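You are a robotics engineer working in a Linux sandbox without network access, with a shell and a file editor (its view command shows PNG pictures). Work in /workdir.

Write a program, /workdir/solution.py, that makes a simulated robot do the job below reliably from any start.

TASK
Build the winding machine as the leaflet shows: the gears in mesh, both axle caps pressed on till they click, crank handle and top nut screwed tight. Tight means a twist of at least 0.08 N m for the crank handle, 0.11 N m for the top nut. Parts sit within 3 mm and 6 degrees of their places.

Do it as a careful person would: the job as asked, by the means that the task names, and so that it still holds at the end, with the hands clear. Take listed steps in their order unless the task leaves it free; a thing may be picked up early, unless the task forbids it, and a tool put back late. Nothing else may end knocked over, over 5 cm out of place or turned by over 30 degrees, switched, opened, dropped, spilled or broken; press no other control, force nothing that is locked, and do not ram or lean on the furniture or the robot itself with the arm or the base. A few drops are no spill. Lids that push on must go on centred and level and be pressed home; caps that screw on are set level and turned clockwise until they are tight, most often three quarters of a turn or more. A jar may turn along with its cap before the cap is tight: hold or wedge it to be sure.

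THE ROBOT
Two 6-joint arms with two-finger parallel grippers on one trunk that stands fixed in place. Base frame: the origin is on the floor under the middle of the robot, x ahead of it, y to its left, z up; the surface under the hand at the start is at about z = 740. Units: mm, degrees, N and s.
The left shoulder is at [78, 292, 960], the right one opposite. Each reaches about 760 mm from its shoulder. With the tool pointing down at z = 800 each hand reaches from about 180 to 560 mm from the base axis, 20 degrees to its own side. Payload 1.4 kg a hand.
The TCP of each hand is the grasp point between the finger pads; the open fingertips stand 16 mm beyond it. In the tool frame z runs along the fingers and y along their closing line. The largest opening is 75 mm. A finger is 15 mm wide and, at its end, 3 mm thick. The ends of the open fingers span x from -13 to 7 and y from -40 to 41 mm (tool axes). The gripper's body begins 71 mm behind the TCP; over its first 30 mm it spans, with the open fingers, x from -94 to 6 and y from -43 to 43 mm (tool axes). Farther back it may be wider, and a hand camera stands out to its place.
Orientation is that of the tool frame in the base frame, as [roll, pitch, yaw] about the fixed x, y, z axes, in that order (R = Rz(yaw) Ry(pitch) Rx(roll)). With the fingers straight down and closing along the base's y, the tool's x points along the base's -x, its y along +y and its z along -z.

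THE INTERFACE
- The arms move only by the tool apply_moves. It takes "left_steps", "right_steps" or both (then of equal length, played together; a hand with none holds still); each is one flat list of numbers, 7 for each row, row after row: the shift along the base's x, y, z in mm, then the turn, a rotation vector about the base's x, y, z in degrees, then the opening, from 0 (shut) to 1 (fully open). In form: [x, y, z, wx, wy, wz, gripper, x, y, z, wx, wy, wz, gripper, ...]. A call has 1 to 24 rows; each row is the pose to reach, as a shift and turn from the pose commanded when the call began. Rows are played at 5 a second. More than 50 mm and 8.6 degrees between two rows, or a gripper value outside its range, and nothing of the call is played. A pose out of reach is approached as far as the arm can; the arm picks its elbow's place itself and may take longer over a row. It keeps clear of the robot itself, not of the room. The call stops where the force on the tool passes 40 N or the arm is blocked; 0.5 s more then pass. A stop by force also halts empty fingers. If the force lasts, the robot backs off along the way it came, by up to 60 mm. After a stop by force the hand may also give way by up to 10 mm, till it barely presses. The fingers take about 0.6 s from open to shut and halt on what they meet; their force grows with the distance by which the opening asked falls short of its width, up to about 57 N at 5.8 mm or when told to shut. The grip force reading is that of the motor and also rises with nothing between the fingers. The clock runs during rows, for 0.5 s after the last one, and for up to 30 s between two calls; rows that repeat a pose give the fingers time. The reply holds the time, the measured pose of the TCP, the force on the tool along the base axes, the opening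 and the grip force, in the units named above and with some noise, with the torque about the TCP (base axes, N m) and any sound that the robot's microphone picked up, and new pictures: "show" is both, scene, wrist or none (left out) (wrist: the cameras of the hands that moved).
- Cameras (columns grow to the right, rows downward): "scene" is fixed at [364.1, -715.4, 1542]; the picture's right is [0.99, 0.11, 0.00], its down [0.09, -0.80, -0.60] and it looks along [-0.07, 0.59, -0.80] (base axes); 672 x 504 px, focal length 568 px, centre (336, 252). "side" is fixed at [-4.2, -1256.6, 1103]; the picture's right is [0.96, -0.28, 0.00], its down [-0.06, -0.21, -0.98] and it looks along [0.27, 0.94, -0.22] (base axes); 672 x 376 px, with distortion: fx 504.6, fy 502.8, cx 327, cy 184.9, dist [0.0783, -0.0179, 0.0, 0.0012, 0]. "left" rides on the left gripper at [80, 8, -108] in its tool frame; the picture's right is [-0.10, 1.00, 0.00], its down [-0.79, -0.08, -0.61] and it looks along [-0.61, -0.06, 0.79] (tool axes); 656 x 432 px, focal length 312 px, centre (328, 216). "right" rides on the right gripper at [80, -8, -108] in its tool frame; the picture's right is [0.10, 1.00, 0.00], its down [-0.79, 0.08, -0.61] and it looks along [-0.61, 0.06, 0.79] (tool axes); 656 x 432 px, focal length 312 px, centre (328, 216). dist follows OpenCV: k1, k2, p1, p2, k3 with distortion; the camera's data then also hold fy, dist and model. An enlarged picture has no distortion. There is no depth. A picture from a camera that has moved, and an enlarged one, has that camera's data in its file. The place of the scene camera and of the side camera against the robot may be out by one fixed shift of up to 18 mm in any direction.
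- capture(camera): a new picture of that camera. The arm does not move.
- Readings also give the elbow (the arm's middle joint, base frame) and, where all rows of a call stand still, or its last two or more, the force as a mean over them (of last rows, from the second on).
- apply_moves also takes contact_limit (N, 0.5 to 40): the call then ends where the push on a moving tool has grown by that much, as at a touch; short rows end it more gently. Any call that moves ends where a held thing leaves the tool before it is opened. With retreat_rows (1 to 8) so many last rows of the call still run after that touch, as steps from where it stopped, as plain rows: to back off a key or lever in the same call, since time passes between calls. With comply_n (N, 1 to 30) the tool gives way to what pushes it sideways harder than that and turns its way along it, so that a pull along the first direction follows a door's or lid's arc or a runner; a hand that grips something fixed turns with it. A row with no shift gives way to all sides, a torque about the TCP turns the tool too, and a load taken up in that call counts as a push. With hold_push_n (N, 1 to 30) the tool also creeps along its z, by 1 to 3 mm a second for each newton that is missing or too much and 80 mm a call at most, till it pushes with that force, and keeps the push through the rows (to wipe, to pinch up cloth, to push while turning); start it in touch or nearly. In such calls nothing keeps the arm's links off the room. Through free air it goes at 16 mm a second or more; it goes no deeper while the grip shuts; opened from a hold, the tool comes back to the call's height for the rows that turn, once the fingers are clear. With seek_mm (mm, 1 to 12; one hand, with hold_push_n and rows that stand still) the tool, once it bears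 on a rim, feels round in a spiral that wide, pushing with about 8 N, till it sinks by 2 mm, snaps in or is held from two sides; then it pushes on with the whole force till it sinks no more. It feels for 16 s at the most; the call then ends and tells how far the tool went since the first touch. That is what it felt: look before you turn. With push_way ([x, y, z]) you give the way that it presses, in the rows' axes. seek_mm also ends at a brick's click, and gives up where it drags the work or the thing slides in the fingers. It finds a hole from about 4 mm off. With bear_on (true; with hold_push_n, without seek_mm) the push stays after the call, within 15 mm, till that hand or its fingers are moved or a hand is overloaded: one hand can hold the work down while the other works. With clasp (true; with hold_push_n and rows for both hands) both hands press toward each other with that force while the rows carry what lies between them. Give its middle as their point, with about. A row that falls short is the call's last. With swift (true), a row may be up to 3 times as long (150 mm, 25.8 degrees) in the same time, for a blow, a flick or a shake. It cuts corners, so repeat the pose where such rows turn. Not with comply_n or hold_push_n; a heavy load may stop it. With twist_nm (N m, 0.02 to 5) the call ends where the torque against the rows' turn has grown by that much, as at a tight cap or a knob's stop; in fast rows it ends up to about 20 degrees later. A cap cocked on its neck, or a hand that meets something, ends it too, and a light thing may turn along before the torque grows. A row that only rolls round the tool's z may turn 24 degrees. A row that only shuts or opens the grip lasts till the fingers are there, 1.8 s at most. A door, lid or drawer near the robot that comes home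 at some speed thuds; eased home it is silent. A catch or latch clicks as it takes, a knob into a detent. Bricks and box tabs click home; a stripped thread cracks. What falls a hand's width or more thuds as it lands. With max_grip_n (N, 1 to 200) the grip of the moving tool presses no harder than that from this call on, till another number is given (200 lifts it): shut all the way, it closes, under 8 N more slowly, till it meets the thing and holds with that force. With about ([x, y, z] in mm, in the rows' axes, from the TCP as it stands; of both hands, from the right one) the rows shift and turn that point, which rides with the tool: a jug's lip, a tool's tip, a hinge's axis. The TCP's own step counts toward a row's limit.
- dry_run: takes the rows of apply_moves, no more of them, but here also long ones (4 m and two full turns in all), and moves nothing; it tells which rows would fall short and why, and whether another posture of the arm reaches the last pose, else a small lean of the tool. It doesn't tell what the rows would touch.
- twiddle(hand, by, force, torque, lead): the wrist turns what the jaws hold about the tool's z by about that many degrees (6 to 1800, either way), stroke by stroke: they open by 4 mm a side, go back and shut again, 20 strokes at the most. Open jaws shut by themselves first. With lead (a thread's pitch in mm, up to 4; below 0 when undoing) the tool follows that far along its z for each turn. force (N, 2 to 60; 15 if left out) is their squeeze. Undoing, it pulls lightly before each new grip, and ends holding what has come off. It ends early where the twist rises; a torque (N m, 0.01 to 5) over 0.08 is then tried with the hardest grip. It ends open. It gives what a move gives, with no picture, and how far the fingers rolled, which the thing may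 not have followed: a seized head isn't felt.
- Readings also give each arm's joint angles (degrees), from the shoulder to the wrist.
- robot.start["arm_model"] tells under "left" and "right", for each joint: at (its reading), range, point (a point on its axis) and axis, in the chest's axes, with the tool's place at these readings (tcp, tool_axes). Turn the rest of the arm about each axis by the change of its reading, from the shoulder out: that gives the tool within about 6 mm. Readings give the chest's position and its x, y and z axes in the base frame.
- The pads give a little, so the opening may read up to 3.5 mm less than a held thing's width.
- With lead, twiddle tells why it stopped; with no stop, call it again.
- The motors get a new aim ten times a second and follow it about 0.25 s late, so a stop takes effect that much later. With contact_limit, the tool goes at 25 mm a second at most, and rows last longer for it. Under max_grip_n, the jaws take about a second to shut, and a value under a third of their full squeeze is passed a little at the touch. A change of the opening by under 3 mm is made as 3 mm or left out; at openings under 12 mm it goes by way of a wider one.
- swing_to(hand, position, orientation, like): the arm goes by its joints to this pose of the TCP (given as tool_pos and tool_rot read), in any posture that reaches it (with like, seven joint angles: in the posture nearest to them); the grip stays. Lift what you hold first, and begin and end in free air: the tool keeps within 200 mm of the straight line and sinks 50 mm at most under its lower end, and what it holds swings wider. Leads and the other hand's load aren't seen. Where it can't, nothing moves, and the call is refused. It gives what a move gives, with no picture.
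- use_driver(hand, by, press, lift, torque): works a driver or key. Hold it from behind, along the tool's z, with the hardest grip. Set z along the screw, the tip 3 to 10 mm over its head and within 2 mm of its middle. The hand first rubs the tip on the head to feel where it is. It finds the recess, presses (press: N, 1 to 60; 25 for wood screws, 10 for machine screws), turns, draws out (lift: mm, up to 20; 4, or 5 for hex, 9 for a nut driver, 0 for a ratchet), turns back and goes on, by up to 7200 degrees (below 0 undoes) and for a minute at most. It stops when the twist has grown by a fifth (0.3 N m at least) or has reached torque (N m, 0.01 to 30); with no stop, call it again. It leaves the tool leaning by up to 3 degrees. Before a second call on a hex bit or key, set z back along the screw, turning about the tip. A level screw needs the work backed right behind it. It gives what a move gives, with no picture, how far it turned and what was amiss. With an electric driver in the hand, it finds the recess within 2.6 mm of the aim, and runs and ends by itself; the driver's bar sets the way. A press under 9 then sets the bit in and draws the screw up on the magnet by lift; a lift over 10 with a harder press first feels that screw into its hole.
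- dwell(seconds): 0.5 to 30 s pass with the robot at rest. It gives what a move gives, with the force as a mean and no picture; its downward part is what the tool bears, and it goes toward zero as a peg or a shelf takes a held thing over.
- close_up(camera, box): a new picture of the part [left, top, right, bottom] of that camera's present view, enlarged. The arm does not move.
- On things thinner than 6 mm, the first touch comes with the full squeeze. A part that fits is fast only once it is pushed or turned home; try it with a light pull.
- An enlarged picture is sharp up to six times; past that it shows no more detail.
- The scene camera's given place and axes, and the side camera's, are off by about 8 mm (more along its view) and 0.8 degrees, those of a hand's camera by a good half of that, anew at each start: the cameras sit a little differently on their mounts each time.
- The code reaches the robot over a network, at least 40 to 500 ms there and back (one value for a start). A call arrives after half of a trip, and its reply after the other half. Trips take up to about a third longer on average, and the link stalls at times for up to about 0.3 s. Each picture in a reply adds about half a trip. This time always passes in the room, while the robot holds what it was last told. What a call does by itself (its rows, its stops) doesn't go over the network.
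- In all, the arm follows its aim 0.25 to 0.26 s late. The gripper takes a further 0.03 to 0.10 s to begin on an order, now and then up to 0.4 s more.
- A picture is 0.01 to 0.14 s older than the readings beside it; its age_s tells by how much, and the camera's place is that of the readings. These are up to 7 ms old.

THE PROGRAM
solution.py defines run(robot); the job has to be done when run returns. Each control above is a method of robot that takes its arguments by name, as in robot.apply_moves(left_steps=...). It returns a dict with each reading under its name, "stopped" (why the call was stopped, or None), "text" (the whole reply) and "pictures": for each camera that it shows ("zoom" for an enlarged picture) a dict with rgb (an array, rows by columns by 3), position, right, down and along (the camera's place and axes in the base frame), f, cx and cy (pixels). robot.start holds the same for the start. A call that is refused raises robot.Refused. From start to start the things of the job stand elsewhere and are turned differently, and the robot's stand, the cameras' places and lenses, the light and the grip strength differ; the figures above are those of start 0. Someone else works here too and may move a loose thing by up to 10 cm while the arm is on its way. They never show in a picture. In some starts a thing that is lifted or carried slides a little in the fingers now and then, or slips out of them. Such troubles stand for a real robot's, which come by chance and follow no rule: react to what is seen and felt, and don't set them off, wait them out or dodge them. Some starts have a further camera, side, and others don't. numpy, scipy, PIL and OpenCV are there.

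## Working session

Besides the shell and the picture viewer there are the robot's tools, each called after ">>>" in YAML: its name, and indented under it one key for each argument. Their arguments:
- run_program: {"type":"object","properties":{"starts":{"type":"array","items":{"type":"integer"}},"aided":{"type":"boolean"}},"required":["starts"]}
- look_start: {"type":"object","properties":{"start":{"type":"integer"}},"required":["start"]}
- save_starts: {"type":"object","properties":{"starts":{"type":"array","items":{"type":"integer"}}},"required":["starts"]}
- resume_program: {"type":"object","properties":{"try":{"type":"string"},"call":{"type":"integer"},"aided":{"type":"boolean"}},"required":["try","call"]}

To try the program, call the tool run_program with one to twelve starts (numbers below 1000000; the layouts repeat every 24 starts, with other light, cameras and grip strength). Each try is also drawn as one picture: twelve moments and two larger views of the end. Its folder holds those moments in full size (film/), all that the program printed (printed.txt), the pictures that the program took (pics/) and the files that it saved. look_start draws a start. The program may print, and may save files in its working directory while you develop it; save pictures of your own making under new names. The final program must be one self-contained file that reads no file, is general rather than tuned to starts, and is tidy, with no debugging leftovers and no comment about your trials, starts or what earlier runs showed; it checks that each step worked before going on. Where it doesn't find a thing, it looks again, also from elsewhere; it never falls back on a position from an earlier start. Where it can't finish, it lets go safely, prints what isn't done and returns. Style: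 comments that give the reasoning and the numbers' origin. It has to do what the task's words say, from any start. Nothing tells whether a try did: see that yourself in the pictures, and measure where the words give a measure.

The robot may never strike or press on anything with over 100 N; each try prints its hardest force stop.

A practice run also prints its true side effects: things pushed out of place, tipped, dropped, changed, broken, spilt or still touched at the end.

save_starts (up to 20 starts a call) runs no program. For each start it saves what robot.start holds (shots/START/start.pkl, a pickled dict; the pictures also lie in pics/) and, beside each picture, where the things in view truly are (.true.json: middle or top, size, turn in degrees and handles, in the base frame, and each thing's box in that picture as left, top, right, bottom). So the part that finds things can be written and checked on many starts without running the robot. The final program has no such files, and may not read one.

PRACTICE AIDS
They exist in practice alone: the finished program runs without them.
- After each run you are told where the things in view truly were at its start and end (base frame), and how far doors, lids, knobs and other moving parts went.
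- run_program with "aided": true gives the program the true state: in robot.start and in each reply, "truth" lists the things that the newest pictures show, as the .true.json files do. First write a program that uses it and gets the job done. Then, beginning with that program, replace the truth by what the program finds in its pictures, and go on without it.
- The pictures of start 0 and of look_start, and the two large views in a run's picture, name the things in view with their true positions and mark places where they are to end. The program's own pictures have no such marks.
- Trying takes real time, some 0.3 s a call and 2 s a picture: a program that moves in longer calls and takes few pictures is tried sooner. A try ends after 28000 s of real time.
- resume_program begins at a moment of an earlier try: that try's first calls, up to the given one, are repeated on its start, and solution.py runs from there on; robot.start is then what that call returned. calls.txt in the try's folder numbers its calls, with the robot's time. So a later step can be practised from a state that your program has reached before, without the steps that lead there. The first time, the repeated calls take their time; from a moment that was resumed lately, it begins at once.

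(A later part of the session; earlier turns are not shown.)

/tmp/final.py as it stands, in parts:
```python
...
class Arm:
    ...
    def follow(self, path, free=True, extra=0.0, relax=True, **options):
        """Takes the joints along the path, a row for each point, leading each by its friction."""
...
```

>>> run_program:
  starts: [1,12,10,5,8,13,14,15,16,17,18,19]
  aided: true

```text
start 1: the program ran to its end; ended at 1846 s after 1010 calls; force stops 0; side effects: none; picture: runs/046_start1/film.png
truly, at the start (base frame, mm): machine base middle [460.0, 65.0, 816.0], turned 131.0 degrees; large gear middle [622.0, -218.0, 757.0], turned 85.0 degrees; idler gear middle [471.0, -144.0, 757.0], turned -126.0 degrees; spindle gear middle [407.0, -346.0, 778.0], turned -17.0 degrees; yarn plate middle [541.0, 299.0, 754.0], turned 169.0 degrees; winding core middle [429.0, 456.0, 776.0], turned 70.0 degrees; yarn guide middle [559.0, 448.0, 801.0], turned -4.0 degrees; axle cap middle [364.0, -130.0, 747.0], turned -92.0 degrees; axle cap middle [498.0, -265.0, 753.0], turned -175.0 degrees; crank handle middle [359.0, -292.0, 750.0], turned -162.0 degrees; top nut middle [669.0, 468.0, 748.0], turned -41.0 degrees; gear board middle [525.0, -227.0, 749.0], turned -92.0 degrees; machine parts board middle [495.0, 393.0, 751.0], turned -94.0 degrees
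truly, at the end (base frame, mm): machine base middle [460.0, 65.0, 816.0], turned 131.0 degrees; large gear middle [411.0, 121.0, 775.0], turned 70.0 degrees; idler gear middle [462.0, 62.0, 775.0], turned 6.0 degrees; spindle gear middle [490.0, 30.0, 798.0], turned -134.0 degrees; yarn plate middle [490.0, 30.0, 812.0], turned -42.0 degrees; winding core middle [490.0, 30.0, 850.0], turned -132.0 degrees; yarn guide middle [538.0, -26.0, 801.0], turned -49.0 degrees; axle cap middle [462.0, 62.0, 794.0], turned -82.0 degrees; axle cap middle [411.0, 122.0, 794.0], turned 129.0 degrees; crank handle middle [424.0, 157.0, 796.0], turned -74.0 degrees; top nut middle [490.0, 30.0, 890.0], turned -52.0 degrees; machine parts board middle [495.0, 393.0, 751.0], turned -94.0 degrees; gear board middle [525.0, -227.0, 749.0], turned -92.0 degrees
truly, parts that move: light switch rocker turns from -7 (shut) to 7 (open) degrees: 7 at the start, 7 to 7 on the way, 7 at the end

start 12: the program ran to its end; ended at 2169 s after 1264 calls; force stops 0; side effects: none; picture: runs/046_start12/film.png
truly, at the start (base frame, mm): machine base middle [501.0, 66.0, 816.0], turned -160.0 degrees; large gear middle [601.0, -175.0, 757.0], turned -17.0 degrees; idler gear middle [465.0, -211.0, 757.0], turned 10.0 degrees; spindle gear middle [415.0, -363.0, 778.0], turned -28.0 degrees; yarn plate middle [557.0, 297.0, 754.0], turned -108.0 degrees; winding core middle [541.0, 474.0, 774.0], turned -15.0 degrees; yarn guide middle [578.0, 395.0, 801.0], turned -18.0 degrees; axle cap middle [398.0, -175.0, 753.0], turned -49.0 degrees; axle cap middle [360.0, -272.0, 747.0], turned 146.0 degrees; crank handle middle [690.0, -320.0, 749.0], turned 25.0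 degrees; top nut middle [442.0, 273.0, 754.0], turned -175.0 degrees; machine parts board middle [503.0, 356.0, 751.0], turned -108.0 degrees; gear board middle [522.0, -236.0, 749.0], turned -88.0 degrees
truly, at the end (base frame, mm): machine base middle [496.0, 71.0, 816.0], turned -162.0 degrees; large gear middle [425.0, 48.0, 775.0], turned 34.0 degrees; idler gear middle [500.0, 72.0, 775.0], turned -167.0 degrees; spindle gear middle [540.0, 86.0, 798.0], turned 164.0 degrees; yarn plate middle [540.0, 86.0, 812.0], turned -14.0 degrees; winding core middle [540.0, 86.0, 850.0], turned 76.0 degrees; yarn guide middle [610.0, 108.0, 801.0], turned 18.0 degrees; axle cap middle [499.0, 72.0, 794.0], turned 52.0 degrees; axle cap middle [425.0, 48.0, 794.0], turned 166.0 degrees; crank handle middle [456.0, 70.0, 796.0], turned 16.0 degrees; top nut middle [540.0, 86.0, 890.0], turned 162.0 degrees; machine parts board middle [503.0, 356.0, 751.0], turned -108.0 degrees; gear board middle [522.0, -236.0, 749.0], turned -88.0 degrees

start 10: the program ran to its end; ended at 2701 s after 1362 calls; force stops 0; side effects: none; picture: runs/046_start10/film.png
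truly, at the start (base frame, mm): machine base middle [523.0, -115.0, 816.0], turned -178.0 degrees; large gear middle [577.0, -271.0, 757.0], turned 91.0 degrees; idler gear middle [423.0, -453.0, 756.0], turned -78.0 degrees; spindle gear middle [455.0, -293.0, 780.0], turned -153.0 degrees; yarn plate middle [717.0, 207.0, 754.0], turned -165.0 degrees; winding core middle [533.0, 343.0, 776.0], turned -126.0 degrees; yarn guide middle [644.0, 294.0, 801.0], turned -2.0 degrees; axle cap middle [432.0, -351.0, 753.0], turned 162.0 degrees; axle cap middle [496.0, -504.0, 750.0], turned 28.0 degrees; crank handle middle [678.0, -468.0, 755.0], turned -70.0 degrees; top nut middle [488.0, 120.0, 752.0], turned -1.0 degrees; machine parts board middle [582.0, 235.0, 751.0], turned -92.0 degrees; gear board middle [566.0, -385.0, 749.0], turned -90.0 degrees
truly, at the end (base frame, mm): machine base middle [515.0, -113.0, 816.0], turned 179.0 degrees; large gear middle [441.0, -112.0, 775.0], turned 52.0 degrees; idler gear middle [519.0, -113.0, 775.0], turned 90.0 degrees; spindle gear middle [562.0, -114.0, 798.0], turned -14.0 degrees; yarn plate middle [562.0, -114.0, 812.0], turned -12.0 degrees; winding core middle [562.0, -114.0, 850.0], turned -12.0 degrees; yarn guide middle [635.0, -115.0, 801.0], turned -1.0 degrees; axle cap middle [519.0, -113.0, 794.0], turned 180.0 degrees; axle cap middle [440.0, -111.0, 794.0], turned 125.0 degrees; crank handle middle [464.0, -81.0, 796.0], turned -132.0 degrees; top nut middle [561.0, -114.0, 890.0], turned 80.0 degrees; gear board middle [566.0, -385.0, 749.0], turned -90.0 degrees; machine parts board middle [582.0, 235.0, 751.0], turned -92.0 degrees
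truly, parts that move: light switch rocker turns from -7 (shut) to 7 (open) degrees: 7 at the start, 7 to 7 on the way, 7 at the end

start 5: the program ran to its end; ended at 2094 s after 1009 calls; force stops 0; side effects: none; picture: runs/046_start5/film.png
truly, at the start (base frame, mm): machine base middle [357.0, 108.0, 816.0], turned -7.0 degrees; large gear middle [444.0, -193.0, 757.0], turned 100.0 degrees; idler gear middle [221.0, -275.0, 755.0], turned 142.0 degrees; spindle gear middle [244.0, -121.0, 780.0], turned 23.0 degrees; yarn plate middle [224.0, 412.0, 752.0], turned -17.0 degrees; winding core middle [417.0, 358.0, 776.0], turned 25.0 degrees; yarn guide middle [441.0, 458.0, 801.0], turned 1.0 degrees; axle cap middle [292.0, -282.0, 753.0], turned -166.0 degrees; axle cap middle [405.0, -284.0, 753.0], turned -74.0 degrees; crank handle middle [258.0, -192.0, 755.0], turned 138.0 degrees; top nut middle [299.0, 291.0, 754.0], turned 114.0 degrees; machine parts board middle [382.0, 397.0, 751.0], turned -89.0 degrees; gear board middle [376.0, -207.0, 749.0], turned -94.0 degrees; machine leaflet middle [636.0, 70.0, 873.0], turned -90.0 degrees
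truly, at the end (base frame, mm): machine base middle [356.0, 108.0, 816.0], turned -6.0 degrees; large gear middle [431.0, 100.0, 775.0], turned -49.0 degrees; idler gear middle [353.0, 109.0, 775.0], turned -11.0 degrees; yarn plate middle [310.0, 113.0, 812.0], turned -68.0 degrees; winding core middle [310.0, 113.0, 850.0], turned 22.0 degrees; yarn guide middle [237.0, 121.0, 801.0], turned 173.0 degrees; axle cap middle [431.0, 101.0, 794.0], turned 176.0 degrees; axle cap middle [353.0, 109.0, 794.0], turned -20.0 degrees; crank handle middle [455.0, 71.0, 796.0], turned -82.0 degrees; top nut middle [311.0, 113.0, 890.0], turned 137.0 degrees; machine parts board middle [382.0, 397.0, 751.0], turned -89.0 degrees; gear board middle [376.0, -207.0, 749.0], turned -94.0 degrees

start 8: the program ran to its end; ended at 1899 s after 1033 calls; force stops 0; side effects: none; picture: runs/046_start8/film.png
truly, at the start (base frame, mm): machine base middle [395.0, -118.0, 816.0], turned -9.0 degrees; large gear middle [476.0, -304.0, 757.0], turned -35.0 degrees; idler gear middle [338.0, -274.0, 757.0], turned -14.0 degrees; spindle gear middle [467.0, -486.0, 778.0], turned -57.0 degrees; yarn plate middle [374.0, 187.0, 754.0], turned -106.0 degrees; winding core middle [573.0, 281.0, 770.0], turned 117.0 degrees; yarn guide middle [441.0, 285.0, 801.0], turned 10.0 degrees; axle cap middle [271.0, -336.0, 750.0], turned 118.0 degrees; axle cap middle [567.0, -427.0, 750.0], turned -132.0 degrees; crank handle middle [241.0, -409.0, 749.0], turned -180.0 degrees; top nut middle [260.0, 196.0, 754.0], turned 105.0 degrees; machine parts board middle [392.0, 215.0, 751.0], turned -80.0 degrees; gear board middle [419.0, -362.0, 749.0], turned -89.0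 degrees; machine leaflet middle [678.0, -62.0, 873.0], turned -91.0 degrees
truly, at the end (base frame, mm): machine base middle [392.0, -120.0, 816.0], turned -8.0 degrees; large gear middle [466.0, -130.0, 775.0], turned -137.0 degrees; idler gear middle [389.0, -119.0, 775.0], turned 154.0 degrees; spindle gear middle [346.0, -113.0, 798.0], turned -177.0 degrees; yarn plate middle [346.0, -113.0, 812.0], turned 5.0 degrees; winding core middle [346.0, -113.0, 850.0], turned -85.0 degrees; yarn guide middle [273.0, -102.0, 801.0], turned -8.0 degrees; axle cap middle [389.0, -119.0, 794.0], turned 63.0 degrees; axle cap middle [466.0, -130.0, 794.0], turned -87.0 degrees; crank handle middle [439.0, -156.0, 796.0], turned 170.0 degrees; top nut middle [347.0, -113.0, 890.0], turned 36.0 degrees; gear board middle [419.0, -362.0, 749.0], turned -89.0 degrees; machine parts board middle [392.0, 215.0, 751.0], turned -80.0 degrees
truly, parts that move: light switch rocker turns from -7 (shut) to 7 (open) degrees: 7 at the start, 7 to 7 on the way, 7 at the end

start 13: the program ran to its end; ended at 1753 s after 1041 calls; force stops 0; side effects: none; picture: runs/046_start13/film.png
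truly, at the start (base frame, mm): machine base middle [384.0, -54.0, 816.0], turned -1.0 degrees; large gear middle [478.0, -255.0, 757.0], turned 177.0 degrees; idler gear middle [275.0, -346.0, 757.0], turned -11.0 degrees; spindle gear middle [266.0, -227.0, 780.0], turned -68.0 degrees; yarn plate middle [366.0, 186.0, 754.0], turned -43.0 degrees; winding core middle [575.0, 349.0, 770.0], turned -83.0 degrees; yarn guide middle [462.0, 314.0, 801.0], turned -2.0 degrees; axle cap middle [396.0, -436.0, 750.0], turned 167.0 degrees; axle cap middle [440.0, -366.0, 753.0], turned -93.0 degrees; crank handle middle [555.0, -417.0, 749.0], turned 165.0 degrees; top nut middle [267.0, 229.0, 754.0], turned 136.0 degrees; machine parts board middle [400.0, 256.0, 751.0], turned -92.0 degrees; gear board middle [395.0, -318.0, 749.0], turned -94.0 degrees; machine leaflet middle [659.0, -14.0, 873.0], turned -89.0 degrees
truly, at the end (base frame, mm): machine base middle [380.0, -54.0, 816.0], turned 0.0 degrees; large gear middle [455.0, -55.0, 775.0], turned -147.0 degrees; idler gear middle [377.0, -54.0, 775.0], turned 159.0 degrees; spindle gear middle [334.0, -54.0, 798.0], turned 137.0 degrees; yarn plate middle [334.0, -54.0, 812.0], turned 138.0 degrees; winding core middle [334.0, -54.0, 850.0], turned 48.0 degrees; yarn guide middle [260.0, -54.0, 801.0], turned 179.0 degrees; axle cap middle [377.0, -54.0, 794.0], turned -131.0 degrees; axle cap middle [455.0, -55.0, 794.0], turned 76.0 degrees; crank handle middle [423.0, -75.0, 796.0], turned 94.0 degrees; top nut middle [334.0, -54.0, 890.0], turned 109.0 degrees; gear board middle [395.0, -318.0, 749.0], turned -94.0 degrees; machine parts board middle [400.0, 256.0, 751.0], turned -92.0 degrees

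start 14: the program ran to its end; ended at 1437 s after 731 calls; force stops 0; side effects: gear winder handle is still touched; picture: runs/046_start14/film.png
truly, at the start (base frame, mm): machine base middle [451.0, 16.0, 816.0], turned -30.0 degrees; large gear middle [616.0, -287.0, 757.0], turned -90.0 degrees; idler gear middle [323.0, -345.0, 755.0], turned 164.0 degrees; spindle gear middle [306.0, -175.0, 774.0], turned -62.0 degrees; yarn plate middle [583.0, 358.0, 753.0], turned 90.0 degrees; winding core middle [369.0, 331.0, 776.0], turned 89.0 degrees; yarn guide middle [493.0, 370.0, 801.0], turned -9.0 degrees; axle cap middle [393.0, -325.0, 753.0], turned 177.0 degrees; axle cap middle [395.0, -394.0, 753.0], turned -166.0 degrees; crank handle middle [625.0, -389.0, 750.0], turned 176.0 degrees; top nut middle [388.0, 422.0, 754.0], turned -84.0 degrees; machine parts board middle [424.0, 320.0, 751.0], turned -99.0 degrees; gear board middle [477.0, -287.0, 749.0], turned -90.0 degrees
truly, at the end (base frame, mm): machine base middle [448.0, 18.0, 816.0], turned -30.0 degrees; large gear middle [513.0, -18.0, 775.0], turned -123.0 degrees; idler gear middle [445.0, 20.0, 775.0], turned 169.0 degrees; spindle gear middle [408.0, 41.0, 798.0], turned -39.0 degrees; yarn plate middle [408.0, 41.0, 812.0], turned 51.0 degrees; winding core middle [408.0, 41.0, 850.0], turned 51.0 degrees; yarn guide middle [493.0, 370.0, 801.0], turned -9.0 degrees; axle cap middle [445.0, 20.0, 794.0], turned -173.0 degrees; axle cap middle [513.0, -19.0, 794.0], turned -75.0 degrees; crank handle middle [272.0, -401.0, 959.0], turned 1.0 degrees; top nut middle [408.0, 41.0, 890.0], turned -62.0 degrees; machine parts board middle [424.0, 320.0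, 751.0], turned -99.0 degrees; gear board middle [477.0, -287.0, 749.0], turned -90.0 degrees
EXC Trouble('the crank handle could not be fitted') ['run:89', 'run:9', 'whole:70', 'build:128']

start 15: the program ran to its end; ended at 3516 s after 1805 calls; force stops 0; side effects: gear winder guide is still touched; picture: runs/046_start15/film.png
truly, at the start (base frame, mm): machine base middle [483.0, -14.0, 816.0], turned -2.0 degrees; large gear middle [577.0, -290.0, 757.0], turned -2.0 degrees; idler gear middle [396.0, -270.0, 757.0], turned 31.0 degrees; spindle gear middle [514.0, -404.0, 780.0], turned -83.0 degrees; yarn plate middle [462.0, 174.0, 754.0], turned -36.0 degrees; winding core middle [672.0, 240.0, 774.0], turned -14.0 degrees; yarn guide middle [583.0, 271.0, 801.0], turned -7.0 degrees; axle cap middle [436.0, -492.0, 747.0], turned 11.0 degrees; axle cap middle [590.0, -505.0, 747.0], turned -32.0 degrees; crank handle middle [467.0, -521.0, 749.0], turned 53.0 degrees; top nut middle [538.0, 336.0, 752.0], turned -129.0 degrees; gear board middle [530.0, -373.0, 749.0], turned -91.0 degrees; machine parts board middle [516.0, 218.0, 751.0], turned -97.0 degrees
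truly, at the end (base frame, mm): machine base middle [476.0, 0.0, 816.0], turned 4.0 degrees; large gear middle [551.0, 5.0, 775.0], turned 60.0 degrees; idler gear middle [472.0, 0.0, 775.0], turned -158.0 degrees; spindle gear middle [430.0, -4.0, 798.0], turned 120.0 degrees; yarn plate middle [430.0, -4.0, 812.0], turned 122.0 degrees; winding core middle [430.0, -4.0, 850.0], turned 122.0 degrees; yarn guide middle [103.0, 47.0, 147.0], turned -114.0 degrees; axle cap middle [551.0, 5.0, 794.0], turned 94.0 degrees; axle cap middle [472.0, -1.0, 794.0], turned 102.0 degrees; crank handle middle [570.0, 38.0, 796.0], turned 58.0 degrees; top nut middle [430.0, -4.0, 890.0], turned 138.0 degrees; machine parts board middle [516.0, 218.0, 751.0], turned -97.0 degrees; gear board middle [530.0, -373.0, 749.0], turned -91.0 degrees; door lever middle [922.0, 761.0, 1021.0], turned to -0.0 degrees (shut 0.0, open 40.0); light switch rocker middle [886.0, 400.0, 1193.0], turned to 7.0 degrees (shut -7.0, open 7.0)
truly, parts that move: light switch rocker turns from -7 (shut) to 7 (open) degrees: 7 at the start, 7 to 7 on the way, 7 at the end; door lever turns from 0 (shut) to 40 (open) degrees: -0 at the start, -0 to -0 on the way, -0 at the end
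EXC Trouble('the yarn guide could not be fitted') ['run:89', 'run:9', 'whole:70', 'build:128']

start 16: the program ran to its end; ended at 1849 s after 1025 calls; force stops 0; side effects: none; picture: runs/046_start16/film.png
truly, at the start (base frame, mm): machine base middle [401.0, -110.0, 816.0], turned 51.0 degrees; large gear middle [524.0, -367.0, 757.0], turned -157.0 degrees; idler gear middle [364.0, -411.0, 757.0], turned 156.0 degrees; spindle gear middle [308.0, -528.0, 778.0], turned 169.0 degrees; yarn plate middle [429.0, 170.0, 754.0], turned -63.0 degrees; winding core middle [307.0, 184.0, 770.0], turned -140.0 degrees; yarn guide middle [532.0, 235.0, 801.0], turned 0.0 degrees; axle cap middle [548.0, -532.0, 753.0], turned 137.0 degrees; axle cap middle [617.0, -476.0, 747.0], turned 173.0 degrees; crank handle middle [586.0, -521.0, 755.0], turned 129.0 degrees; top nut middle [387.0, 262.0, 754.0], turned -148.0 degrees; machine parts board middle [471.0, 175.0, 751.0], turned -90.0 degrees; gear board middle [452.0, -463.0, 749.0], turned -83.0 degrees
truly, at the end (base frame, mm): machine base middle [393.0, -106.0, 816.0], turned 47.0 degrees; large gear middle [445.0, -51.0, 775.0], turned 56.0 degrees; idler gear middle [391.0, -109.0, 775.0], turned 11.0 degrees; spindle gear middle [362.0, -140.0, 798.0], turned -6.0 degrees; yarn plate middle [362.0, -140.0, 812.0], turned 86.0 degrees; winding core middle [362.0, -140.0, 850.0], turned -4.0 degrees; yarn guide middle [312.0, -194.0, 801.0], turned 47.0 degrees; axle cap middle [444.0, -51.0, 794.0], turned 171.0 degrees; axle cap middle [391.0, -109.0, 794.0], turned 145.0 degrees; crank handle middle [466.0, -20.0, 796.0], turned -154.0 degrees; top nut middle [362.0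, -140.0, 890.0], turned -153.0 degrees; gear board middle [452.0, -463.0, 749.0], turned -83.0 degrees; machine parts board middle [471.0, 175.0, 751.0], turned -90.0 degrees
truly, parts that move: light switch rocker turns from -7 (shut) to 7 (open) degrees: 7 at the start, 7 to 7 on the way, 7 at the end

start 17: the program ran to its end; ended at 395 s after 208 calls; force stops 0; side effects: gear winder idler is still touched; picture: runs/046_start17/film.png
truly, at the start (base frame, mm): machine base middle [324.0, -83.0, 816.0], turned -178.0 degrees; large gear middle [432.0, -276.0, 757.0], turned -172.0 degrees; idler gear middle [219.0, -287.0, 756.0], turned 175.0 degrees; spindle gear middle [468.0, -455.0, 780.0], turned -44.0 degrees; yarn plate middle [250.0, 193.0, 754.0], turned -81.0 degrees; winding core middle [416.0, 287.0, 776.0], turned -94.0 degrees; yarn guide middle [424.0, 341.0, 801.0], turned 5.0 degrees; axle cap middle [207.0, -421.0, 747.0], turned 43.0 degrees; axle cap middle [365.0, -364.0, 753.0], turned 32.0 degrees; crank handle middle [185.0, -388.0, 749.0], turned 36.0 degrees; top nut middle [471.0, 336.0, 754.0], turned -85.0 degrees; machine parts board middle [369.0, 277.0, 751.0], turned -85.0 degrees; gear board middle [369.0, -371.0, 749.0], turned -89.0 degrees; machine leaflet middle [649.0, -112.0, 873.0], turned -90.0 degrees
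truly, at the end (base frame, mm): machine base middle [324.0, -83.0, 816.0], turned -178.0 degrees; large gear middle [432.0, -276.0, 757.0], turned -172.0 degrees; idler gear middle [166.0, -237.0, 768.0], turned 178.0 degrees; spindle gear middle [370.0, -81.0, 798.0], turned 32.0 degrees; yarn plate middle [250.0, 193.0, 754.0], turned -81.0 degrees; winding core middle [416.0, 287.0, 776.0], turned -94.0 degrees; yarn guide middle [424.0, 341.0, 801.0], turned 5.0 degrees; axle cap middle [207.0, -421.0, 747.0], turned 43.0 degrees; axle cap middle [365.0, -364.0, 753.0], turned 32.0 degrees; crank handle middle [185.0, -388.0, 749.0], turned 36.0 degrees; top nut middle [471.0, 336.0, 754.0], turned -85.0 degrees; gear board middle [369.0, -371.0, 749.0], turned -89.0 degrees; machine parts board middle [369.0, 277.0, 751.0], turned -85.0 degrees
EXC Trouble('the idler gear could not be fitted') ['run:89', 'run:9', 'whole:70', 'build:128']

start 18: the program ran to its end; ended at 2303 s after 1099 calls; force stops 0; side effects: none; picture: runs/046_start18/film.png
truly, at the start (base frame, mm): machine base middle [368.0, 36.0, 816.0], turned -105.0 degrees; large gear middle [514.0, -283.0, 757.0], turned -96.0 degrees; idler gear middle [402.0, -251.0, 757.0], turned -87.0 degrees; spindle gear middle [275.0, -383.0, 780.0], turned 74.0 degrees; yarn plate middle [500.0, 322.0, 754.0], turned -85.0 degrees; winding core middle [408.0, 303.0, 776.0], turned -168.0 degrees; yarn guide middle [456.0, 417.0, 801.0], turned 8.0 degrees; axle cap middle [288.0, -246.0, 753.0], turned -7.0 degrees; axle cap middle [576.0, -381.0, 747.0], turned 116.0 degrees; crank handle middle [251.0, -223.0, 752.0], turned 131.0 degrees; top nut middle [393.0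, 414.0, 754.0], turned -27.0 degrees; machine parts board middle [405.0, 349.0, 751.0], turned -82.0 degrees; gear board middle [407.0, -290.0, 749.0], turned -90.0 degrees; machine leaflet middle [689.0, 26.0, 873.0], turned -90.0 degrees
truly, at the end (base frame, mm): machine base middle [455.0, 65.0, 816.0], turned -104.0 degrees; large gear middle [437.0, -7.0, 775.0], turned 159.0 degrees; idler gear middle [456.0, 69.0, 775.0], turned 144.0 degrees; spindle gear middle [466.0, 110.0, 798.0], turned 4.0 degrees; yarn plate middle [466.0, 110.0, 812.0], turned 6.0 degrees; winding core middle [466.0, 110.0, 850.0], turned -84.0 degrees; yarn guide middle [484.0, 181.0, 801.0], turned -104.0 degrees; axle cap middle [437.0, -7.0, 794.0], turned -58.0 degrees; axle cap middle [456.0, 69.0, 794.0], turned 162.0 degrees; crank handle middle [401.0, 6.0, 796.0], turned -107.0 degrees; top nut middle [466.0, 110.0, 890.0], turned 80.0 degrees; machine parts board middle [405.0, 349.0, 751.0], turned -82.0 degrees; gear board middle [407.0, -290.0, 749.0], turned -90.0 degrees
truly, parts that move: light switch rocker turns from -7 (shut) to 7 (open) degrees: 7 at the start, 7 to 7 on the way, 7 at the end

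start 19: the program ran to its end; ended at 2451 s after 1437 calls; force stops 0; side effects: none; picture: runs/046_start19/film.png
truly, at the start (base frame, mm): machine base middle [405.0, -28.0, 816.0], turned -178.0 degrees; large gear middle [456.0, -330.0, 757.0], turned 124.0 degrees; idler gear middle [301.0, -288.0, 757.0], turned -94.0 degrees; spindle gear middle [295.0, -357.0, 780.0], turned 7.0 degrees; yarn plate middle [391.0, 116.0, 754.0], turned -92.0 degrees; winding core middle [256.0, 117.0, 775.0], turned -2.0 degrees; yarn guide middle [456.0, 258.0, 801.0], turned 4.0 degrees; axle cap middle [574.0, -372.0, 747.0], turned -114.0 degrees; axle cap middle [333.0, -475.0, 753.0], turned 70.0 degrees; crank handle middle [224.0, -461.0, 749.0], turned -140.0 degrees; top nut middle [263.0, 235.0, 754.0], turned 22.0 degrees; machine parts board middle [400.0, 194.0, 751.0], turned -86.0 degrees; gear board middle [408.0, -384.0, 749.0], turned -88.0 degrees; machine leaflet middle [683.0, -111.0, 873.0], turned -89.0 degrees
truly, at the end (base frame, mm): machine base middle [386.0, -160.0, 816.0], turned 146.0 degrees; large gear middle [324.0, -118.0, 775.0], turned 6.0 degrees; idler gear middle [389.0, -162.0, 775.0], turned -158.0 degrees; spindle gear middle [425.0, -185.0, 798.0], turned -149.0 degrees; yarn plate middle [425.0, -185.0, 812.0], turned -57.0 degrees; winding core middle [425.0, -185.0, 850.0], turned 33.0 degrees; yarn guide middle [486.0, -226.0, 801.0], turned -33.0 degrees; axle cap middle [389.0, -162.0, 794.0], turned -117.0 degrees; axle cap middle [324.0, -118.0, 794.0], turned 121.0 degrees; crank handle middle [362.0, -114.0, 796.0], turned -153.0 degrees; top nut middle [425.0, -185.0, 890.0], turned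 25.0 degrees; gear board middle [402.0, -403.0, 749.0], turned -92.0 degrees; machine parts board middle [400.0, 194.0, 751.0], turned -86.0 degrees
```

```bash
cd /workdir; cat > tr.sh <<'E'
#!/bin/bash
for d in /workdir/runs/$(printf %03d $1)_start${2:-*}; do echo "--- ${d##*_}: $(grep -c 'ALL DONE' $d/log.txt)"; grep "^TROUBLE\|^=====\|not home\|thud\|crack" $d/log.txt | awk '/^=====/{c=$2" "$3;next}{print substr(c,1,9)"|"$0}' | sed "s/', '/ /g; s/TROUBLE //; s/:[0-9]*//g; s/ __init__//; s/ follow.*//; s/stopped in row [0-9]* ([a-z]* hand)//" | cut -c1-${W:-135} | head -${N:-9}; done
E
chmod +x tr.sh; ./tr.sh 46
```

```text
--- start1: 1
crank han|956 the left arm fell 27 mm short ['build tighten_handle wind turn
--- start10: 1
first cap|322 the first cap has gone down beside its place ['build put_cap ease sunk']
first cap|328 there is no clear way for the right arm ['recover find_slab overview park go find_way']
top nut|674 the top nut can't be brought to its place in this grasp ['build put_nut bring']
top nut|686 the top nut can't be brought to its place in this grasp ['build put_nut bring']
top nut|933 the right arm was  the held thing left the tool ['build tighten_nut turn
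top nut|965 the right arm was  the held thing left the tool ['build tighten_nut turn
top nut|991 the right arm was  the held thing left the tool ['build tighten_nut turn
--- start12: 1
first cap|347 the first cap has gone down beside its place ['build put_cap ease sunk']
first cap|400 the first cap has gone down beside its place ['build put_cap ease sunk']
--- start13: 1
large gea|185 the right arm was  the held thing left the tool ['bring go travel
winding c|476 there is no clear way for the right arm ['put_core bring watch view go find_way']
winding c|497 the left arm fell 38 mm short ['build put_core enter line
--- start14: 0
crank han|677 there is no free spot for the crank handle ['build obtain set_down resting']
crank han|689 the crank handle can't be brought to its place in this grasp ['build put_handle bring']
crank han|699 there is no free spot for the crank handle ['build recover set_down resting']
crank han|710 the crank handle can't be brought to its place in this grasp ['build put_handle bring']
crank han|720 there is no free spot for the crank handle ['build recover set_down resting']
crank han|731 the crank handle can't be brought to its place in this grasp ['build put_handle bring']
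crank han|731 the crank handle could not be fitted ['build']
--- start15: 0
first cap|316 the first cap has gone down beside its place ['build put_cap ease sunk']
second ca|415 the right arm is far off its aim ['build obtain take trim']
second ca|438 the right arm is far off its aim ['build obtain take trim']
yarn guid|1232 the yarn guide does not go on ['build put_guide enter ease']
yarn guid|   ## 1274 heard thud
yarn guid|1277 the yarn guide is not where it was ['build put_guide leave height']
yarn guid|1410 the yarn guide is not to be seen ['build obtain find']
yarn guid|1538 the yarn guide is not to be seen ['build obtain find']
yarn guid|1671 the yarn guide is not to be seen ['build obtain find']
--- start16: 1
top nut|640 the right arm was  the held thing left the tool ['build tighten_nut turn
top nut|666 the right arm was  the held thing left the tool ['build tighten_nut turn
top nut|693 the right arm was  the held thing left the tool ['build tighten_nut turn
--- start17: 0
idler gea|135 the idler gear is not where it was ['build obtain take see']
idler gea|155 there is no clear way for the right arm ['find overview <genexpr> view go find_way']
idler gea|184 there is no clear way for the right arm ['build obtain set_down go find_way']
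idler gea|190 the right arm fell 29 mm short ['recover free_hands lift_off rise line
idler gea|196 the right arm fell 30 mm short ['recover free_hands lift_off rise line
idler gea|202 the right arm fell 30 mm short ['recover free_hands lift_off rise line
idler gea|208 the right arm fell 30 mm short ['recover free_hands lift_off rise line
idler gea|208 the idler gear could not be fitted ['build']
--- start18: 1
top nut|   ## 562 heard thud
top nut|563 the left arm was  the held thing left the tool ['bring go travel
crank han|783 there is no clear way for the left arm ['build obtain hand_over go find_way']
crank han|795 the crank handle can't be brought to its place in this grasp ['build put_handle bring']
crank han|1038 the right arm fell 29 mm short ['build tighten_handle wind turn
--- start19: 1
spindle g|117 the right arm fell 31 mm short ['build put_spindle lower line
spindle g|170 the right arm fell 32 mm short ['build put_spindle lower line
spindle g|188 the spindle gear is not where it was ['build recover set_down see']
winding c|597 the right arm was  the held thing left the tool ['show_underside go travel
crank han|996 the crank handle does not go on ['build put_handle start_thread ease']
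crank han|1084 the crank handle does not go on ['build put_handle start_thread ease']
--- start5: 1
--- start8: 1
large gea|173 the large gear is not where it was ['build obtain take see']
crank han|722 the left arm was  the held thing left the tool ['hand_over go travel
```

```bash
cd /workdir && ls && wc -l src/*.py && cat solution.py && cat dev/rig.py && cat tr.sh l.sh && cat build.py
```

```text
build.py
cal13.pkl
dev
kin0.py
l.sh
lint.py
m.py
mm.py
pics
runs
shots
solution.py
src
start0
summ.py
t.py
tr.sh
v
   178 src/a_math.py
   285 src/b_shape.py
   100 src/c_world.py
   301 src/d_arm.py
    65 src/e_parts.py
   215 src/f_plan.py
   110 src/g_sight.py
   271 src/h_hands.py
   310 src/i_find.py
   257 src/j_carry.py
   330 src/k_job.py
   156 src/l_run.py
  2578 total
import sys;sys.path.insert(0,'/workdir/dev')
from rig import *
trace(Carry,'take','hand_over','set_down','clasp','find','bring','enter','ease','lower','leave')
@guarded
def run(robot):
    w=Job(Bot(robot))
    try: w.prepare()
    finally: mark(w);compare(w)
    whole(w)
    w.retire(None);print('ALL DONE')
"""practice harness: truth seeding, logging, checkpoints"""
import sys,glob,importlib;sys.path.insert(0,'/workdir/src')
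top=importlib.import_module(sorted(glob.glob('/workdir/src/?_*.py'))[-1].split('/')[-1][:-3])
globals().update({k:v for k,v in vars(top).items() if not k.startswith('__')})
import pickle,time,io,traceback,g_sight,b_shape
np.set_printoptions(precision=2,suppress=True,linewidth=190)
NAMES={'machine base':'base','gear board':'right board','machine parts board':'left board','axle cap':'first cap','axle cap2':'second cap'}
def truth(r):
    d={}
    for t in r.get('truth',[]):
        n=t['name'];n=n+'2' if NAMES.get(n,n) in d else n;d[NAMES.get(n,n)]=t
    return d
class Bot:
    def __init__(s,robot,n=0): s.r=robot;s.n=n;s.start=robot.start;s.Refused=robot.Refused;s.last=robot.start;s.truth=truth(robot.start)
    def __getattr__(s,k):
        def f(**a):
            r=getattr(s.r,k)(**a);s.n+=1
            if 'time_s' in r: s.last=r
            s.truth.update(truth(r))
            for l in r['text'].splitlines():
                if 'sound' in l or 'heard' in l or 'short' in l or 'reach' in l or 'clear' in l: print('   ##',s.n,l[:150])
            if r.get('stopped'): print('   ## stop',s.n,r['stopped'][:150])
            return r
        return f
def draw(pic,items,others=()):
    im=pic.rgb[:,:,::-1].copy()
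    for i,(sh,T) in enumerate(items):
        P,V=visible_edges(sh,T,pic,[x for j,x in enumerate(items) if j!=i and not isinstance(sh,Fingers)]+list(others),spacing=6)
        for u in pic.pixels(P): cv2.circle(im,tuple(np.rint(u*16).astype(int)),9,[(255,255,0),(255,0,255),(0,255,255),(255,128,0)][i%4],-1,cv2.LINE_AA,4)
    return im
LOG=[];VERB=[1]
_match=Sight.match;_measure=Sight.measure
def match(s,arm,pic,t,*a,**k):
    r=_match(s,arm,pic,t,*a,**k);s._m.append(r);return r
def measure(s,arm,pic,t,*a,**k):
    s._m=[];T0=t.seen_from(arm.camera)[0];c=time.process_time();ok=_measure(s,arm,pic,t,*a,**k);c=time.process_time()-c
    T=t.seen_from(arm.camera)[0];d=gap6(T,T0,t.shape.mid);n=s.robot.n
    if VERB[0]: print(f'   {n} {arm.hand[0]} {t.name[-8:]:8s} f{pic.f:.0f} sc',*[f'{m[0]:.2f}' for m in s._m],'d',np.round(d,1),f'{c:.1f}s' if ok else 'FAILED')
    cv2.imwrite(f'd{n:04d}{t.name[-4:].strip()}.jpg',draw(pic,[(t.shape,T)],s.hiders(arm,t)),[1,85])
    LOG.append(dict(n=n,name=t.name,hand=arm.hand,jpg=cv2.imencode('.jpg',pic.rgb,[1,97])[1],f=pic.f,c=pic.centre,T=T,T0=T0,cam=arm.camera.pose,gap=arm.gap,tool=inv(arm.camera.local),q=arm.q,way=arm.way,held=t.parent is arm,W=t.pose,score=max(m[0] for m in s._m),ok=ok,
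       all={o.name:o.pose for o in s.things.values() if o.known}))
    s._m=[];return ok
Sight.match=match;Sight.measure=measure;Sight._m=[]
def seed(w,n,t):
    sh=KIT[n];c=np.array(t['centre']);R=rot([0,0,t['yaw']])
    if 'board' in n: c[2]=740+sh.mid[2]
    if n=="base": c[2]=740.6+sh.mid[2]
    w.things[n].put(pose(c-R@sh.mid,R),spread((1,1,.4),(1,1,1) if t['tilt']==0 else (12,12,3)) if sh not in SLABS else spread((1,1,.2),(.05,.05,.6)))
SHAPES={k:v for k,v in vars(top).items() if isinstance(v,Shape)}
class P(pickle.Pickler):
    def persistent_id(s,o):
        if isinstance(o,Bot): return 'robot'
        if isinstance(o,Shape): return next((k for k,v in SHAPES.items() if v is o),None)
def mark(w,name=''):
    P(open(f'cp{w.robot.n}.pkl','wb')).dump({k:v for k,v in w.__dict__.items() if k!='steps'});print(f'== checkpoint {w.robot.n} {name} t={w.robot.last["time_s"]:.0f} real={time.time()-T00:.0f} cpu={time.process_time():.0f}')
def restore(cls,robot,run,n,start='*'):
    bot=Bot(robot,n)
    class U(pickle.Unpickler):
        def persistent_load(s,k): return bot if k=='robot' else SHAPES[k]
    d=U(open(glob.glob(f'/workdir/runs/{run:03d}_start{start}/cp{n}.pkl')[0],'rb')).load()
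    return revive(cls,d)
def revive(cls,d):
    for a in d["arms"].values(): a.__dict__.setdefault("clicked",False)
    w=cls.__new__(cls);w.__dict__.update(d);o=Steps.__init__;Steps.__init__=lambda s,r:None
    try: cls.__init__(w,None)
    finally: Steps.__init__=o
    w.__dict__.update(d);return w
def whole(w,first=0,last=10):
    for st in w.steps[first:last]:
        print('=====',st[0]);w.build(*st)
        try: rel(w,st[0])
        except KeyError: pass
        mark(w)
def rel(w,n):
    T=w.robot.truth;b=T['base'];t=T[n] if 'cap' not in n else min([T['first cap'],T['second cap']],key=lambda c:np.linalg.norm(w.things[n].mid-c['centre']));p=rot([0,0,-b['yaw']])@(np.array(t['centre'])-b['centre'])
    print(f'   TRUE {n}: in base',p[:2],'foot',t['foot_top_z'][0]-761,'top',t['foot_top_z'][1]-761,'yaw',wrap(t['yaw']-b['yaw']),'tilt',t['tilt'],'base',b['centre'][:2],b['yaw'],b['tilt'])
def trace(cls,*names):
    for n in names:
        def mk(f,n):
            def g(s,*a,**k):
                r=f(s,*a,**k);print(f' {s.robot.n} {n}',*[x.name if isinstance(x,Thing) else x.hand if isinstance(x,Arm) else f'{x:.1f}' for x in a if isinstance(x,(Thing,Arm,float,int))],'->',f'{r:.2f}' if isinstance(r,(float,bool,np.bool_)) else r if isinstance(r,np.ndarray) and r.ndim==1 else '');return r
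            return g
        setattr(cls,n,mk(getattr(cls,n),n))
T00=time.time()
def done(): pickle.dump(LOG,open('log.pkl','wb'))
def guarded(f):
    def run(robot):
        out=sys.stdout;sys.stdout=open('log.txt','w',buffering=1)
        try: f(robot)
        except BaseException as e:
            traceback.print_exc(file=sys.stdout);print('EXC',repr(e)[:200],[f'{x.name}:{x.lineno}' for x in traceback.extract_tb(e.__traceback__)[-5:]],file=out)
        finally: sys.stdout.flush();sys.stdout=out;done()
    return run

def layout(robot):
    from tr import things
    c=truth(robot.start)['base']['centre']
    return min(range(20),key=lambda s:np.linalg.norm(np.subtract(things(s)['machine base']['centre'],c)))
def compare(w):
    tr=w.robot.truth;out=[]
    for n,t in w.things.items():
        if not t.known: out.append(f'{n} MISSING');continue
        c=min([tr[k] for k in tr if k==n or ('cap' in k and 'cap' in n)],key=lambda c:np.linalg.norm(t.mid-c['centre']),default=None)
        if c is None: continue
        d=t.mid-c['centre'];out.append(f"{n[-7:]} {d[0]:.0f},{d[1]:.0f},{d[2]:.0f} t{angle(t.pose[:3,2],UP):.0f}/{c['tilt']}"+(f" y{wrap(heading(t.pose[:,0])-c['yaw'],360 if t.shape is LARGE else t.shape.period):.0f}" if t.shape.period else ''))
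    l=tr.get('machine leaflet')
    print('CMP',' | '.join(out),'| leaflet',w.leaflet[:2,3]-l['centre'][:2] if l and w.leaflet is not None else None)
_ov=Overview.__init__
def ov(s,pic,*a):
    _ov(s,pic,*a);im=pic.rgb[...,::-1]//2
    for k,c in dict(wood=(0,70,127),red=(0,0,127),brass=(0,127,127),green=(0,80,0),white=(127,0,127)).items(): im[s.masks[k]&s.clear]+=np.uint8(c)
    cv2.imwrite(f'd{BOT[0].n:04d}over.jpg',im)
Overview.__init__=ov
BOT=[None];_bi=Bot.__init__
def bi(s,*a): _bi(s,*a);BOT[0]=s
Bot.__init__=bi

_follow=Arm.follow
def follow(s,path,*a,**k):
    q=s.q
    try: _follow(s,path,*a,**k)
    except Stopped as e: print('FOLLOW',s.robot.n,e,'from',q,'to',path[-1],'at',s.q,s.reply[s.hand+'_joint angles'],s.pose[:3,3],s.reply[s.hand+'_force']);raise
Arm.follow=follow

_ti=Trouble.__init__
def ti(s,*a):
    _ti(s,*a);print('TROUBLE',BOT[0] and BOT[0].n,*a,[f'{x.name}:{x.lineno}' for x in traceback.extract_stack()[:-1] if 'src' in x.filename][-6:])
Trouble.__init__=ti
#!/bin/bash
for d in /workdir/runs/$(printf %03d $1)_start${2:-*}; do echo "--- ${d##*_}: $(grep -c 'ALL DONE' $d/log.txt)"; grep "^TROUBLE\|^=====\|not home\|thud\|crack" $d/log.txt | awk '/^=====/{c=$2" "$3;next}{print substr(c,1,9)"|"$0}' | sed "s/', '/ /g; s/TROUBLE //; s/:[0-9]*//g; s/ __init__//; s/ follow.*//; s/stopped in row [0-9]* ([a-z]* hand)//" | cut -c1-${W:-135} | head -${N:-9}; done
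#!/bin/bash
# compact log: l.sh RUN_START [from-pattern] [width]
d=/workdir/runs/$(printf %03d ${1%_*})_start${1#*_}
sed -n "/${2:-.}/,\$p" $d/log.txt | grep -v "sc 0.[5-9]\|^tries\|^rect\|^flips\|^insert\|^At the\| clasp \| find \|^FOLLOW\|^Traceback\|^  File\|^    [a-z]" | grep -v '^    [ ~a-z^]*[~^]' | sed "s/', '/ /g; s/the commanded pose is now the measured one//" | cut -c1-${3:-170}
"""joins src/*.py into one file; debug prints (single quotes) are dropped"""
import glob,re,sys
out=[]
for f in sorted(glob.glob('/workdir/src/?_*.py')):
    lines=[l for l in open(f).read().split('\n') if not re.match(r'from [a-z]_\w+ import \*',l) and not l.strip().startswith("print('")]
    out.append('\n'.join(lines).strip('\n'))
text='\n\n\n'.join(out)+'\n'
open(sys.argv[1] if sys.argv[1:] else '/workdir/final.py','w').write(text)
print(len(text.split('\n')),'lines;','long:',[i+1 for i,l in enumerate(text.split('\n')) if len(l)>120])
compile(text,'x','exec')
```

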